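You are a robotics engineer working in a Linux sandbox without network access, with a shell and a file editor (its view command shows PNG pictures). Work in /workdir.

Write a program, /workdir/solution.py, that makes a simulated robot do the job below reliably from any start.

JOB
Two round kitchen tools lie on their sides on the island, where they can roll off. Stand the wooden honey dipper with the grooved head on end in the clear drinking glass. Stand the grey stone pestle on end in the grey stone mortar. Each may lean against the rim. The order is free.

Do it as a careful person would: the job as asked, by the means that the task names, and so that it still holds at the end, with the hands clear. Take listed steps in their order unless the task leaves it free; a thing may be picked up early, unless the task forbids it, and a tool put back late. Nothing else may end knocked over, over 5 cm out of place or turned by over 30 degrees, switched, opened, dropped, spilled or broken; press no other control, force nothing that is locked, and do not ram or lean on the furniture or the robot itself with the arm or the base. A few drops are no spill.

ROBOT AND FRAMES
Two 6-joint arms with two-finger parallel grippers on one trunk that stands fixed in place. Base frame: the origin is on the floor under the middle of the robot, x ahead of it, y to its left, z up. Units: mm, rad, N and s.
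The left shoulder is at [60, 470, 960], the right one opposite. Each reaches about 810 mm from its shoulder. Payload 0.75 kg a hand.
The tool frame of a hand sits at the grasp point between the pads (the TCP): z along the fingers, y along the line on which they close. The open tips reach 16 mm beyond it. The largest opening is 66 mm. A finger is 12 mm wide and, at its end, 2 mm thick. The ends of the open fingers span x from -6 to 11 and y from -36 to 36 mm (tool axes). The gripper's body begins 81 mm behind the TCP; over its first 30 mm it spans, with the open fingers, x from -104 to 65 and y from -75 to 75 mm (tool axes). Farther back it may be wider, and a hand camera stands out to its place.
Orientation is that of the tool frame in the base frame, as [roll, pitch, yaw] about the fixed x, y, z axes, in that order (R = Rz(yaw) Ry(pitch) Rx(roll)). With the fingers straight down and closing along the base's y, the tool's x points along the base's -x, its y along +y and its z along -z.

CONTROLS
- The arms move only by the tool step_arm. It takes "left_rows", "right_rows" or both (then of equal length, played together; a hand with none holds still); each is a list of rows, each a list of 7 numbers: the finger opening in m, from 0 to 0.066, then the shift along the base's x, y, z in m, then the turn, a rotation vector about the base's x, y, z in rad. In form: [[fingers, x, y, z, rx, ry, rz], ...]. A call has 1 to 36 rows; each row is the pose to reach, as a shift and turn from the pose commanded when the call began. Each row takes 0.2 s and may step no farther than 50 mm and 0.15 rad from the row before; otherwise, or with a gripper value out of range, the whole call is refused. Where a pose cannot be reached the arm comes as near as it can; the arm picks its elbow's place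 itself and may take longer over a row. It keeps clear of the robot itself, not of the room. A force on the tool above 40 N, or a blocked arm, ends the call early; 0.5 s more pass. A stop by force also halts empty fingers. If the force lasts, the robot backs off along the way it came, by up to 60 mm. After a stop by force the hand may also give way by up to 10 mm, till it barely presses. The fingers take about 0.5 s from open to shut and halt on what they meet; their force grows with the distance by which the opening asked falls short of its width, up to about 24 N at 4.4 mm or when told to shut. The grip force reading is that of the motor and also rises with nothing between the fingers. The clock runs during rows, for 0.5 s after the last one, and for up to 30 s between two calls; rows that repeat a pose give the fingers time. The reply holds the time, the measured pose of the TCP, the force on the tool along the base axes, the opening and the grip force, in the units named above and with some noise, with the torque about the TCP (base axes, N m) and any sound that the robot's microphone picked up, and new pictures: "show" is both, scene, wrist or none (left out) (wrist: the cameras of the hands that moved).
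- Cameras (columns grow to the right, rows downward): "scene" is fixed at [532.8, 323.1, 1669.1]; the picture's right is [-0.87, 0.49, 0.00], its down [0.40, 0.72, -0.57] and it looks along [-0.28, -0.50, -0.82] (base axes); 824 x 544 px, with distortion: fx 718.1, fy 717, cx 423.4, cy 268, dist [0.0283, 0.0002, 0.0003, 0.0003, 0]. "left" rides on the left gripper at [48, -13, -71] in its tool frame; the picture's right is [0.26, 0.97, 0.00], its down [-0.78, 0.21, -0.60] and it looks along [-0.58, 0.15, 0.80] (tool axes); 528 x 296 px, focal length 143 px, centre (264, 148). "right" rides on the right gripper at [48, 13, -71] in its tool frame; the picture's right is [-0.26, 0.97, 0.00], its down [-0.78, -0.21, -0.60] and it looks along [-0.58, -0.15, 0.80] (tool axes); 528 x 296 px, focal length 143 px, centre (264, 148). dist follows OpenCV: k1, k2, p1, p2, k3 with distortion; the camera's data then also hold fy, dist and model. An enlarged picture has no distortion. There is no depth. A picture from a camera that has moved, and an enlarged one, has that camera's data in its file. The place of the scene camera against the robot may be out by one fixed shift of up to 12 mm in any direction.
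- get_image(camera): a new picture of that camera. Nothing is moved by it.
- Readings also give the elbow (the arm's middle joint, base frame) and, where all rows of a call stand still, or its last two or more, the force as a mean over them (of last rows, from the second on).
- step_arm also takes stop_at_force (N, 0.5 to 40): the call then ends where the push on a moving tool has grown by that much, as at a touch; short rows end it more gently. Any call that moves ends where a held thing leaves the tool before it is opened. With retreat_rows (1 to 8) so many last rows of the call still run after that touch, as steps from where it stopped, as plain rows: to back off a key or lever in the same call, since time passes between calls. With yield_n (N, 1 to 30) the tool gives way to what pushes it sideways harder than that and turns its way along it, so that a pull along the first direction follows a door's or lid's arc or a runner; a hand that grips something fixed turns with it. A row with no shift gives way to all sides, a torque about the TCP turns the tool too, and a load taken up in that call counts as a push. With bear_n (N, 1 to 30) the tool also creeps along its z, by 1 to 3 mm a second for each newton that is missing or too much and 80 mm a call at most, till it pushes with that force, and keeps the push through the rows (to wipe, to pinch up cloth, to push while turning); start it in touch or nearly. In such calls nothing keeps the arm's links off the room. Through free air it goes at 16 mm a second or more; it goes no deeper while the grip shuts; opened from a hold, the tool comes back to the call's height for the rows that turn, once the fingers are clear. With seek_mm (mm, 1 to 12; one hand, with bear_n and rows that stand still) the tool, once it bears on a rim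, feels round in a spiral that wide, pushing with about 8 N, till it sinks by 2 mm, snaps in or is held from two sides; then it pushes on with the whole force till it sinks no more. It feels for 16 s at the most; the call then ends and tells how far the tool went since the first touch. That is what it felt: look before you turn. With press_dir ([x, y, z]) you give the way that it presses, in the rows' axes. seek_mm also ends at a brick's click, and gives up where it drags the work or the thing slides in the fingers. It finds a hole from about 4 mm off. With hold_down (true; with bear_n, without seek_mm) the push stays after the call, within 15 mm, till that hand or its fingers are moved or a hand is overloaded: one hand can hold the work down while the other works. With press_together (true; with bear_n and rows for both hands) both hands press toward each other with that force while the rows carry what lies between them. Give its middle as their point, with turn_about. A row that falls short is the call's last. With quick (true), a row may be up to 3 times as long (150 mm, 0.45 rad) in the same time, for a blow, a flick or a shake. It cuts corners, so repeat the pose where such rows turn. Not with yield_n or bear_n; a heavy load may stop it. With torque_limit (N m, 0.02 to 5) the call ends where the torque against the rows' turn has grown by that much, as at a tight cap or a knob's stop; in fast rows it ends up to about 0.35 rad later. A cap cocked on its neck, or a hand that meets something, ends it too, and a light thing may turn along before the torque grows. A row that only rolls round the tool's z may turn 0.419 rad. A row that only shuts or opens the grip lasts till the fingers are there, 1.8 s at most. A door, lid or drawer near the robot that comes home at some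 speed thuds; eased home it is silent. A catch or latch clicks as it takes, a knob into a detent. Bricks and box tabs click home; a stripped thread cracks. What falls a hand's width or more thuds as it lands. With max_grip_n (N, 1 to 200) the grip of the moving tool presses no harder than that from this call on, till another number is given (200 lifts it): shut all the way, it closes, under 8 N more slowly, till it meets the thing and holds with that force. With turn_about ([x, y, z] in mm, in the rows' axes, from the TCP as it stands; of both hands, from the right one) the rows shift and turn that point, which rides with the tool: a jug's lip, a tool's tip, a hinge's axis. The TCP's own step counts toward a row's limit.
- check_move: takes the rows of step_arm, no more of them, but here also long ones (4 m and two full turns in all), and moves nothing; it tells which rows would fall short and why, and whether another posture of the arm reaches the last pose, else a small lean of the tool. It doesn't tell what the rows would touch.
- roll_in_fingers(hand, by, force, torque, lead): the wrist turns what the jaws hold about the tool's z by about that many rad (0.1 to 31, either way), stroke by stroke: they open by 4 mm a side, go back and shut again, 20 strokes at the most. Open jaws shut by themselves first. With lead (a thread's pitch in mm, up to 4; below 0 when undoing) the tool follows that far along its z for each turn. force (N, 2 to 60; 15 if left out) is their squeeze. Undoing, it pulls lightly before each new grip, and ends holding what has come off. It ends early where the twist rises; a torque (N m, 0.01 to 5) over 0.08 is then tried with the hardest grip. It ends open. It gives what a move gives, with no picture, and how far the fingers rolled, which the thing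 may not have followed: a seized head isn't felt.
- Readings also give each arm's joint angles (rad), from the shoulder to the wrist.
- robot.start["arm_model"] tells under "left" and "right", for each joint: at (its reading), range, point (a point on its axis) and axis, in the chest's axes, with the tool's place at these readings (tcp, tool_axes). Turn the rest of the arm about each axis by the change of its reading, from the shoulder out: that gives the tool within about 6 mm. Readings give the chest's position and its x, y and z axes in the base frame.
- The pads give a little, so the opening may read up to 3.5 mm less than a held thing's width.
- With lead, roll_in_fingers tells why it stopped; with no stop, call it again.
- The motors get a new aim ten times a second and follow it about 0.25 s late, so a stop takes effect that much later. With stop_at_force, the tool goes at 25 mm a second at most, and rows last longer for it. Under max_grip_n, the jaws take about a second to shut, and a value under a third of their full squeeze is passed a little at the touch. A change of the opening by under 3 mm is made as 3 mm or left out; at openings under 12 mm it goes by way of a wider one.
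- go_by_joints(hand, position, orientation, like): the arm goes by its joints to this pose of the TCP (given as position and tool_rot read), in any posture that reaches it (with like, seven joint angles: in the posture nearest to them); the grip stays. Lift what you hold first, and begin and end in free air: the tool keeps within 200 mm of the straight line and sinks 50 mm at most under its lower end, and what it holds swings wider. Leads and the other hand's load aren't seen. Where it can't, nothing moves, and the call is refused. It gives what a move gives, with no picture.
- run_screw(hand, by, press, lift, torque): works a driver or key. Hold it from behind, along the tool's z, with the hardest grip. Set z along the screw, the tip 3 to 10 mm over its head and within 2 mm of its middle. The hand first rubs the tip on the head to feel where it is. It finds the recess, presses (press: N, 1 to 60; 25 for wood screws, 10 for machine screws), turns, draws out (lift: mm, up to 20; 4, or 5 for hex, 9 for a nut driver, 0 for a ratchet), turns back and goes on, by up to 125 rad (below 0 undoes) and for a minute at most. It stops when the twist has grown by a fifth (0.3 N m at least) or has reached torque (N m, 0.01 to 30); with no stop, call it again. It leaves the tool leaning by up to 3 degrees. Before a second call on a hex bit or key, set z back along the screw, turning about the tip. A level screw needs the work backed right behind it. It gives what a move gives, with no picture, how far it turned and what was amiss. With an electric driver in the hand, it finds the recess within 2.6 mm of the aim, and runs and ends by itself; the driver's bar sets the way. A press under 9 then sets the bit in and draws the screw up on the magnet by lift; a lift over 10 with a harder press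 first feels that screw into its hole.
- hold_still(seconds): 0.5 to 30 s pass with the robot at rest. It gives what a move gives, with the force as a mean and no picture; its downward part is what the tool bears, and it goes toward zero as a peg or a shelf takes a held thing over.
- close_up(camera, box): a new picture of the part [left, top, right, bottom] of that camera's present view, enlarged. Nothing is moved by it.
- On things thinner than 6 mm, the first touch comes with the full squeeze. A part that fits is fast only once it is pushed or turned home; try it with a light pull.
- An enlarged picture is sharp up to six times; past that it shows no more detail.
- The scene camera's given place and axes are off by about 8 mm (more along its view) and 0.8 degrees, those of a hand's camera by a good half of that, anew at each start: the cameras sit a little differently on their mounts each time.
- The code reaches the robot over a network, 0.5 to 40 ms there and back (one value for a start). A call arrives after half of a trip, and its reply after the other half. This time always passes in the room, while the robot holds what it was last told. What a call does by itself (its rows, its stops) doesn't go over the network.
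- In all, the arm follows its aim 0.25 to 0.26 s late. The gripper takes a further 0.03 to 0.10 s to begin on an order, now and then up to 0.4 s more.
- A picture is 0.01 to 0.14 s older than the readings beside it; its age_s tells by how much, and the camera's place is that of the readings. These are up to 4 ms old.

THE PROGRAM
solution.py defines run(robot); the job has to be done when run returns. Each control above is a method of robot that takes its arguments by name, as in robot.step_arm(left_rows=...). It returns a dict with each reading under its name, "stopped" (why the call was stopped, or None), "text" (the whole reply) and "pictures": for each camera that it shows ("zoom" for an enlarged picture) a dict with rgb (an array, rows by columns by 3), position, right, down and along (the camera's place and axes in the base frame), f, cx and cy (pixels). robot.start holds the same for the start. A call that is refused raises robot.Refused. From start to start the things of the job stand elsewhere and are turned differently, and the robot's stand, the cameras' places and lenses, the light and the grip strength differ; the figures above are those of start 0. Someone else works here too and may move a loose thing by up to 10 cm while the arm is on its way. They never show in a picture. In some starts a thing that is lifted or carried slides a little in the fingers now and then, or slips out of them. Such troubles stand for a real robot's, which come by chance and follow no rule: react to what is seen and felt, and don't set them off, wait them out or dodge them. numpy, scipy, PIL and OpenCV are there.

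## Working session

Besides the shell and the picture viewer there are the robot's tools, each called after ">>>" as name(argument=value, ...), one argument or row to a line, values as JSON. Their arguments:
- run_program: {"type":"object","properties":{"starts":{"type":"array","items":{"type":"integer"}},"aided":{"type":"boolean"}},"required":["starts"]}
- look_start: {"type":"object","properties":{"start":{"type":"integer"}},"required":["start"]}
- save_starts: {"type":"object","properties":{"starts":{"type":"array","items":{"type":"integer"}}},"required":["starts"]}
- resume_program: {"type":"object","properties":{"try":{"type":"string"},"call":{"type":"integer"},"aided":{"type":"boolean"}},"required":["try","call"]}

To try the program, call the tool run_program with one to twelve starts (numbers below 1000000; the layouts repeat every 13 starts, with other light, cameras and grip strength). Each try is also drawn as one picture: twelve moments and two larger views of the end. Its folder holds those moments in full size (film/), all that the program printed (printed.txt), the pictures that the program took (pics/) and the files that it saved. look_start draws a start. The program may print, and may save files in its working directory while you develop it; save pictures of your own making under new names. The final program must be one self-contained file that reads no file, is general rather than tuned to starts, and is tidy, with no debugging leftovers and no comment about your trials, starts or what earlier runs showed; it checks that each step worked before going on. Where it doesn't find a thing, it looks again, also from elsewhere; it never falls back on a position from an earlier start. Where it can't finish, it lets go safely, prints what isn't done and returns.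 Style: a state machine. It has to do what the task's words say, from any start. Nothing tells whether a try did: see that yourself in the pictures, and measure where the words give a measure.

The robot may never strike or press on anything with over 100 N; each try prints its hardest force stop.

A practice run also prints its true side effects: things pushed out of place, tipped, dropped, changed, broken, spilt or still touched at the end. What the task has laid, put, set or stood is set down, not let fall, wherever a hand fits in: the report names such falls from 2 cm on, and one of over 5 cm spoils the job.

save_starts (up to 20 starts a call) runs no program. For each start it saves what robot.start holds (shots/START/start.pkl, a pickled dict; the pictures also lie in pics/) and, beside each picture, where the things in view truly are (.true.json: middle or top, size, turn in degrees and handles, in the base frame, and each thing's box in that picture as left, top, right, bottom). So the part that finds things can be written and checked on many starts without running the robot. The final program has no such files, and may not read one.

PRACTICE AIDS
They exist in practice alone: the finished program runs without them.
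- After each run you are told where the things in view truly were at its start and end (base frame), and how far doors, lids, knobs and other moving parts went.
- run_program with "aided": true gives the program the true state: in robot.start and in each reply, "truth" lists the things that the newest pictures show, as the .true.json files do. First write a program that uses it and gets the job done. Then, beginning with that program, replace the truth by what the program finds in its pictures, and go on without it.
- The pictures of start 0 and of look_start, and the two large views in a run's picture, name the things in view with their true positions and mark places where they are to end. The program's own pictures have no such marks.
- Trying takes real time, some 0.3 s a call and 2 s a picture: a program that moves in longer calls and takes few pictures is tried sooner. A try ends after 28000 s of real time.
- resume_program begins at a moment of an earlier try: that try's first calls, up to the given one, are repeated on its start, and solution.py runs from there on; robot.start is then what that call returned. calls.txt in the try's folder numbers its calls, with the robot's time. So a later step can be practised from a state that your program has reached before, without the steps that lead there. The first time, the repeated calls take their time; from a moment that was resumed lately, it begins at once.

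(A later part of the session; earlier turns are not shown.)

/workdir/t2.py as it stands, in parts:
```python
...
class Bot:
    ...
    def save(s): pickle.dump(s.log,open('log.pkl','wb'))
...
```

```bash
cd /workdir && tail -n 60 solution.py; ls runs | tail -26; for d in runs/040* runs/041*; do echo "== $d"; cat $d/printed.txt | cut -c1-140; done
```

```text
    def set_down(self):
        """Moves the handle up to the rim and sets the head on the bottom, clear of the wall's slope."""
        rod, arm, rim = self.rod, self.arm, self.rims[self.rod.pot]
        goal = seated(rod, self.hanging, arm.pose.rot, rim)
        arm.bring(PAD, goal.to_base(PAD) + UP * 14, step=5.0)
        for _ in range(4):
            arm.touch_down(goal.at[2] - (8 if rod.wooden else 4))
            if arm.pose.at[2] < goal.at[2] + 4:
                break
            arm.move(arm.pose.shifted(unit(flat(rim - goal.to_base(PAD))) * 2))
        return self.release

    def release(self):
        """Eases the fingers open and draws them off the rod."""
        arm, width = self.arm, self.arm.opening
        self.standing[self.rod] = arm.pose.carrying(self.hanging)
        self.lying.pop(self.rod)
        self.released.add(self.rod)
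        self.held = None
        arm.fingers(width + 5, rows=2)
        arm.fingers(width + 18)
        arm.move(arm.pose.shifted(withdrawal(arm.pose)), step=10.0)
        arm.rise(TABLE + 200)
        return self.survey

    def recover(self):
        """After a setback: a rod that is still held is tried again or laid back; empty fingers open."""
        if self.holding() and self.fumbles < 6:
            return self.back_off
        self.held = None
        if self.arm is not None and self.arm.gap < self.grip.gap:
            self.arm.ease_up(2.0)
            self.arm.fingers(self.grip.gap)
        return self.survey

    def back_off(self):
        """Takes the held rod up, clear of the rims."""
        lowest = self.arm.pose.carrying(self.held).tip[2]
        self.arm.rise(self.arm.pose.at[2] + TABLE + self.rod.pot.height + 30 - lowest)
        return self.carry if self.fumbles < 3 else self.lay_down

    def lay_down(self):
        """Lays the rod on the spot that it was drawn out to; one that droops is tipped over its head."""
        rod, arm = self.rod, self.arm
        if size(arm.pose.at - self.spot.at) > 30:
            line = self.lifted.carrying(self.held)
            ahead = flat(line.axis - self.lying[rod].axis) * (self.held.gripped_at - rod.head[0])
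            over = self.lifted.shifted(ahead + UP * max(TABLE + 15 - line.tip[2], 0))
            arm.swing(over, self.room(rod), rod.balls(self.held))
            arm.move(self.spot, step=8.0)
        arm.touch_down(self.spot.at[2] - SKIM - 10)
        self.lying[rod], self.held = arm.pose.carrying(self.held), None
        arm.ease_up(1.0)
        arm.fingers(self.grip.gap)
        return self.survey


def run(robot):
    Job(robot).run()
039_start7
039_start9
040_start132
040_start133
040_start134
040_start135
040_start136
040_start137
040_start138
040_start139
040_start140
040_start141
040_start142
040_start143
041_start144
041_start145
041_start146
041_start147
041_start148
041_start149
041_start150
041_start151
041_start152
041_start153
041_start154
041_start155
== runs/040_start132
The pestle stands in the mortar.
The honey dipper stands in the glass.
== runs/040_start133
lift: stopped in row 9 (right hand): the held thing left the tool; the commanded pose is now the measured one
lift: stopped in row 1 (right hand): the held thing left the tool; the commanded pose is now the measured one
draw_out: stopped in row 4 (right hand): the held thing left the tool; the commanded pose is now the measured one
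The pestle stands in the mortar.
The honey dipper stands in the glass.
== runs/040_start134
The pestle stands in the mortar.
The honey dipper stands in the glass.
== runs/040_start135
The pestle stands in the mortar.
The honey dipper stands in the glass.
== runs/040_start136
The pestle stands in the mortar.
The honey dipper stands in the glass.
== runs/040_start137
The pestle stands in the mortar.
The honey dipper stands in the glass.
== runs/040_start138
aim: the pestle is not under the hand
lift: stopped in row 9 (right hand): the held thing left the tool; the commanded pose is now the measured one
draw_out: stopped in row 4 (right hand): the held thing left the tool; the commanded pose is now the measured one
The pestle stands in the mortar.
The honey dipper stands in the glass.
== runs/040_start139
draw_out: stopped in row 7 (right hand): the held thing left the tool; the commanded pose is now the measured one
lift: stopped in row 9 (left hand): the held thing left the tool; the commanded pose is now the measured one
The pestle stands in the mortar.
The honey dipper stands in the glass.
== runs/040_start140
The pestle stands in the mortar.
The honey dipper stands in the glass.
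== runs/040_start141
The pestle stands in the mortar.
The honey dipper stands in the glass.
== runs/040_start142
The pestle stands in the mortar.
The honey dipper stands in the glass.
== runs/040_start143
line_up: the honey dipper is not seen in the fingers
The pestle stands in the mortar.
The honey dipper stands in the glass.
== runs/041_start144
line_up: stopped in row 4 (right hand): the force on the tool passed its limit at 40 N (the readings are from after the stop); the commanded
carry: stopped in row 5 (right hand): the force on the tool passed its limit at 40 N (the readings are from after the stop); the commanded p
lift: stopped in row 5 (left hand): the held thing left the tool; the commanded pose is now the measured one
The pestle stands in the mortar.
The honey dipper stands in the glass.
== runs/041_start145
The pestle stands in the mortar.
The honey dipper stands in the glass.
== runs/041_start146
The pestle stands in the mortar.
The honey dipper stands in the glass.
== runs/041_start147
The pestle stands in the mortar.
The honey dipper stands in the glass.
== runs/041_start148
lift: stopped in row 9 (right hand): the held thing left the tool; the commanded pose is now the measured one
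The pestle stands in the mortar.
The honey dipper stands in the glass.
== runs/041_start149
The pestle stands in the mortar.
The honey dipper stands in the glass.
== runs/041_start150
The pestle stands in the mortar.
The honey dipper stands in the glass.
== runs/041_start151
The pestle stands in the mortar.
The honey dipper stands in the glass.
== runs/041_start152
line_up: stopped in row 4 (right hand): the force on the tool passed its limit at 40 N (the readings are from after the stop); the commanded
carry: stopped in row 5 (right hand): the force on the tool passed its limit at 40 N (the readings are from after the stop); the commanded p
carry: stopped in row 4 (right hand): the force on the tool passed its limit at 40 N (the readings are from after the stop); the commanded p
The pestle stands in the mortar.
The honey dipper stands in the glass.
== runs/041_start153
approach: the pestle is not under the hand
The pestle stands in the mortar.
The honey dipper stands in the glass.
== runs/041_start154
lift: stopped in row 3 (right hand): the held thing left the tool; the commanded pose is now the measured one
The pestle stands in the mortar.
The honey dipper stands in the glass.
== runs/041_start155
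The pestle stands in the mortar.
The honey dipper stands in the glass.
```

```bash
cd /workdir && ls runs/041_start144 runs/041_start144/film; ls runs/041_start144/pics | tail -12; cat dev/sum.py | head -40; python dev/sum.py 041 2>&1 | cut -c1-200 | head -40
```

```text
runs/041_start144:
calls.txt
film
film.png
pics
printed.txt
solution.py

runs/041_start144/film:
00_0s.png
01_16s.png
02_34s.png
03_53s.png
04_70s.png
05_88s.png
06_97s.png
07_121s.png
08_140s.png
09_168s.png
10_201s.png
11_221s.png
159_zoom.json
159_zoom.png
181_scene.json
181_scene.png
182_zoom.json
182_zoom.png
183_zoom.json
183_zoom.png
184_zoom.json
184_zoom.png
185_zoom.json
185_zoom.png
import sys,glob,pickle,numpy as np,re
for run in sorted(sum([glob.glob(f'/workdir/runs/{a}*') for a in sys.argv[1:]],[])):
    T=open(run+'/trace.txt').read().split('\n'); st=''; out=[]; z=None
    for l in T:
        w=l.split()
        if l.startswith('STATE'):
            st=w[1]; rod=w[2][:3]
            if st=='straddle': out.append('|'+rod)
            if st=='search': out.append('SEARCH')
            if st=='release': out.append('rel' + ('(touch)' if touched else '(free)'))
            touched=False
        elif 'fit_held' in l or 'fit_hanging' in l:
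            m=re.search(r'lean (\d+) s (\d+) z0 (\S+) tilt (\S+) sup (\S+) err (.*)',l); e=m[6].replace('.0','').replace(' ','')
            if 'fit_hanging' in l: out.append(f'L{m[1]}{e}')
            elif st=='lift': out.append(f's{m[2]}t{m[4]}/{m[5]}')
        elif 'lateral' in l: out.append(f'lat{float(w[1])+float(w[3]):.0f}/{w[5][1:]}')
        elif w[:1]==['felt']: out.append(f'f{float(w[1]):.0f}')
        elif 'TRUE' in l: out.append(f'<o{w[3]},{w[5]} z{w[7]} l{w[9]}>')
        elif 'sounded' in l: out.append('S'+l[10:].replace('.0','').replace(' ',''))
        elif '!!' in l: out.append('!'+st)
        elif ' 1 rows' in l and st=='set_down': touched=True
        if 'SHORT' in l: out.append('SHORT')
    print(run.split('start')[1],' '.join(out))
Traceback (most recent call last):
  File "/workdir/dev/sum.py", line 3, in <module>
    T=open(run+'/trace.txt').read().split('\n'); st=''; out=[]; z=None
      ~~~~^^^^^^^^^^^^^^^^^^
FileNotFoundError: [Errno 2] No such file or directory: '/workdir/runs/041_start144/trace.txt'
```

```bash
cd /workdir && python - <<'E'
from PIL import Image, ImageDraw
import glob
im=Image.open('runs/041_start144/film.png'); print(im.size)
tiles=[]
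for s in range(144,156):
    im=Image.open(f'runs/041_start{s}/film.png').convert('RGB')
    W,H=im.size
    tiles.append((s,im))
print([t[1].size for t in tiles])
E
md5sum runs/04[01]_start*/solution.py | awk '{print $1}' | sort | uniq -c
```

```text
(1280, 1000)
[(1280, 1000), (1280, 1000), (1280, 1000), (1280, 1000), (1280, 1000), (1280, 1000), (1280, 1000), (1280, 1000), (1280, 1000), (1280, 1000), (1280, 1000), (1280, 1000)]
     24 464122e96b4d935bd33b1c8241fc76f3
```

View /workdir/runs/041_start144/film.png

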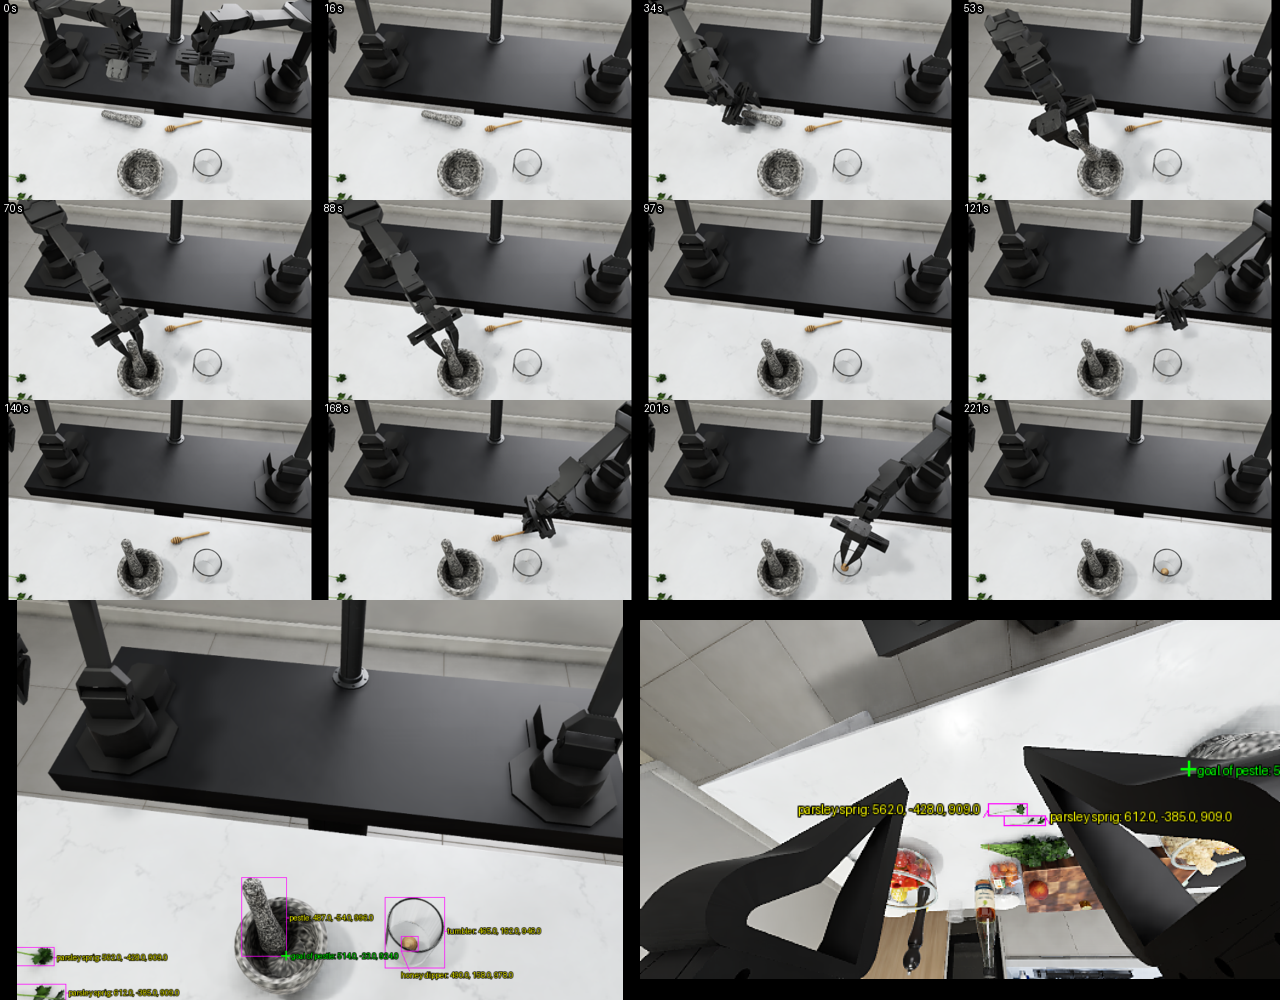

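```bash
cd /workdir && python - <<'E'
from PIL import Image, ImageDraw
out=Image.new('RGB',(640*3,400*4))
for k,s in enumerate(range(144,156)):
    im=Image.open(f'runs/041_start{s}/film.png').convert('RGB').crop((0,600,640,1000))
    ImageDraw.Draw(im).text((24,6),str(s),fill=(255,0,0))
    out.paste(im,(640*(k%3),400*(k//3)))
out.save('/tmp/ends_144_155.png')
E
```

```text
(no output)
```

View /tmp/ends_144_155.png

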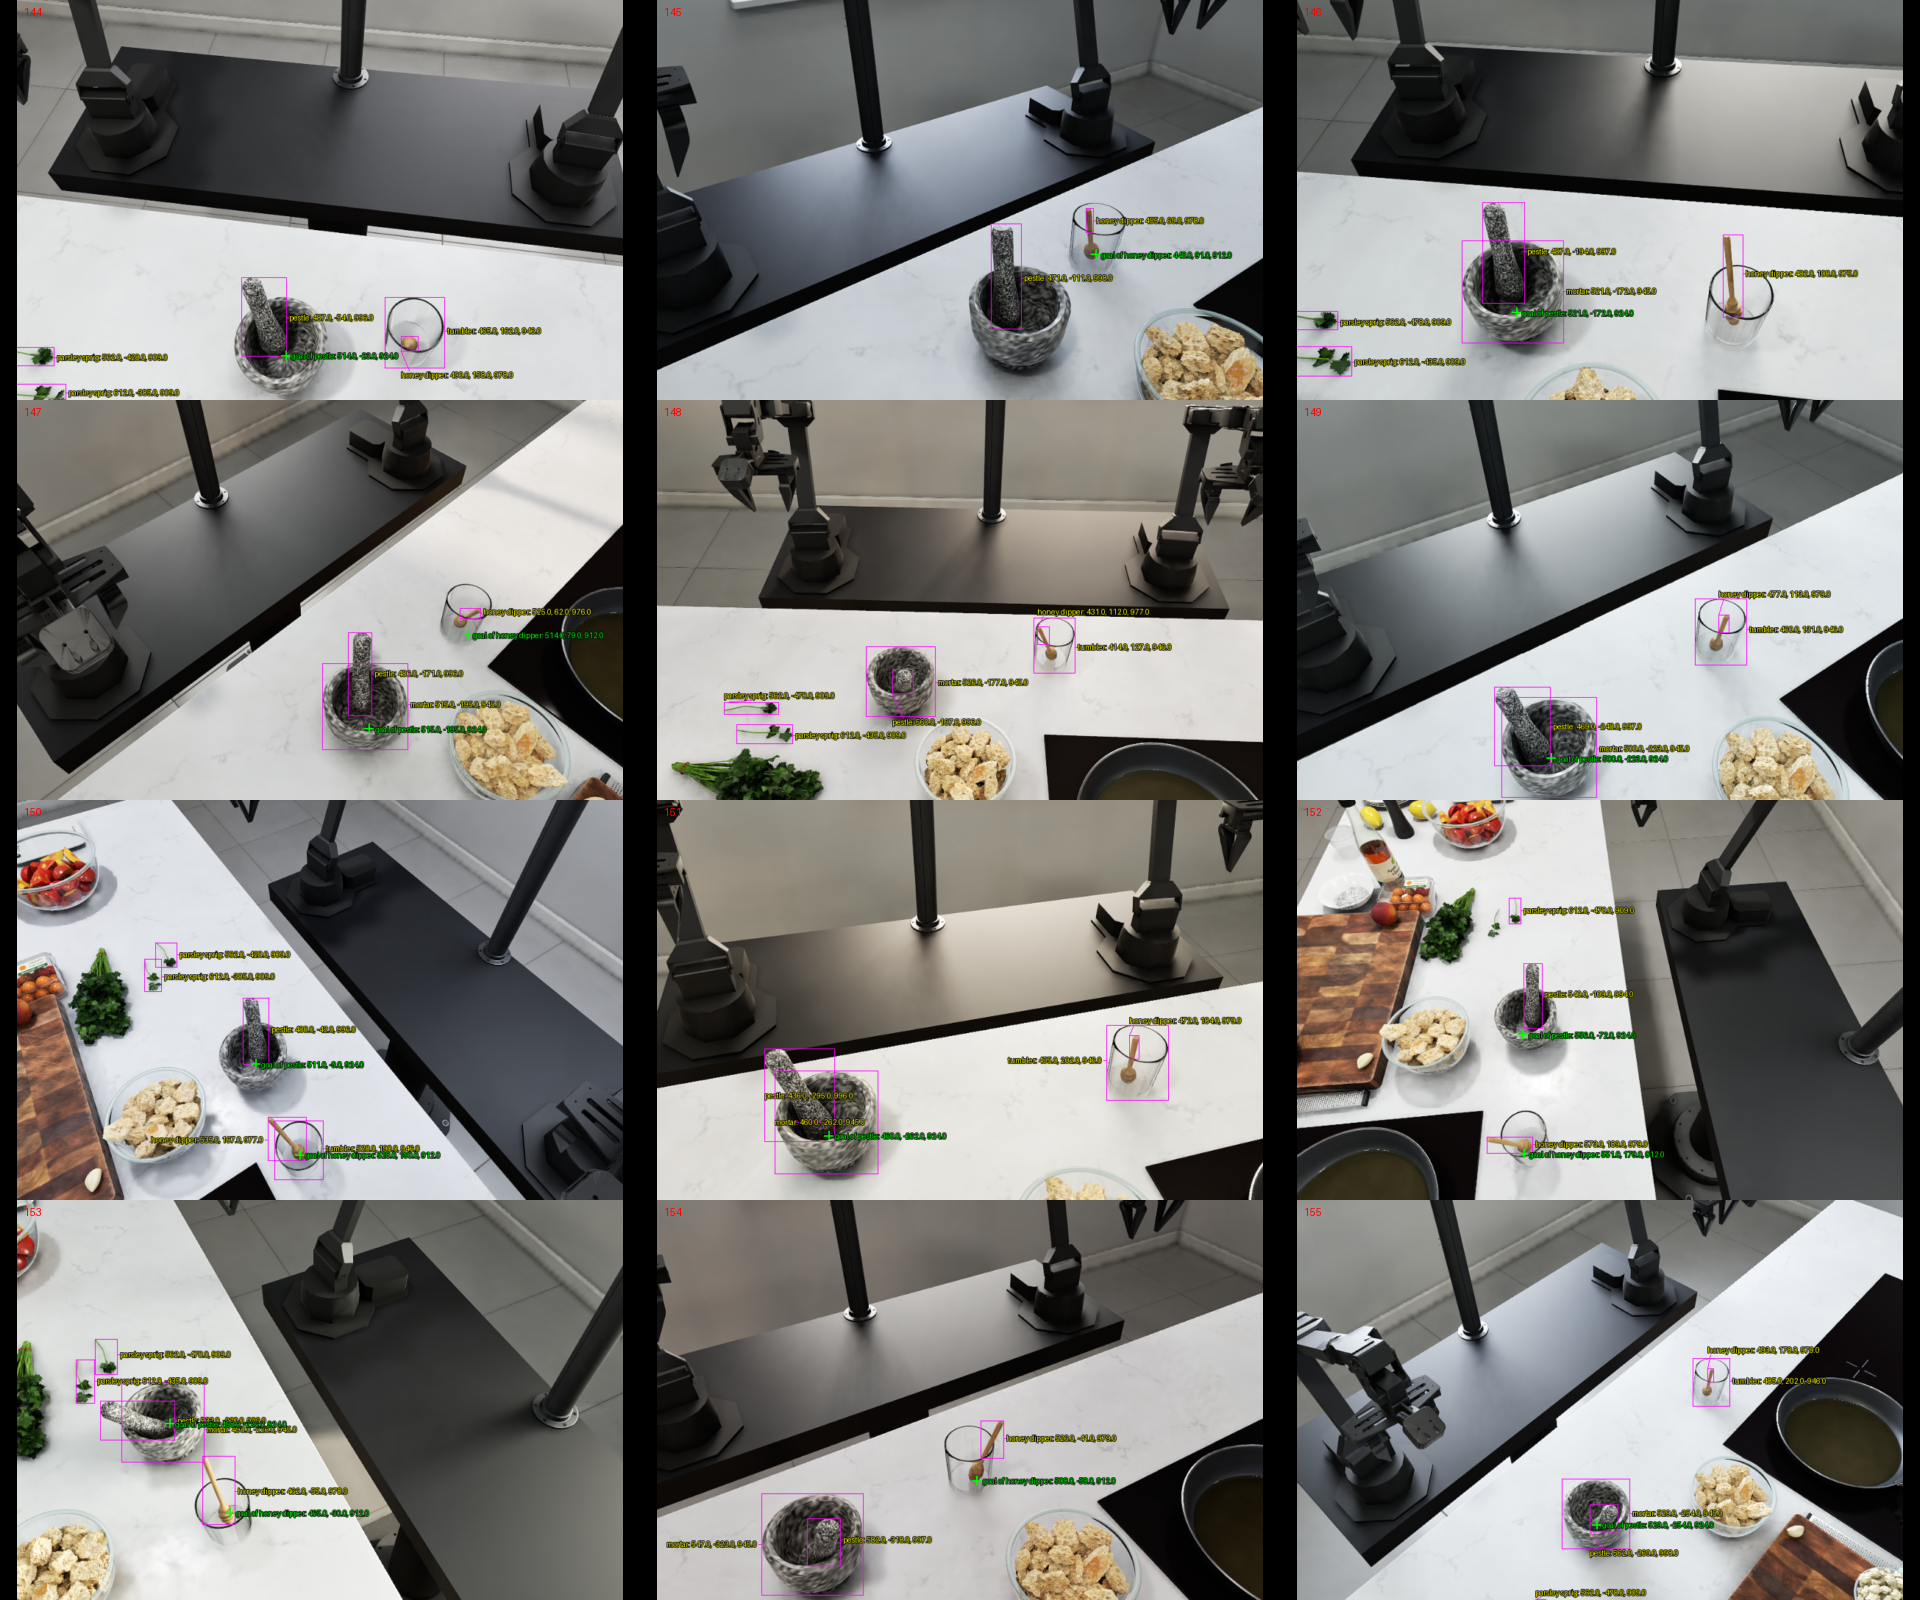

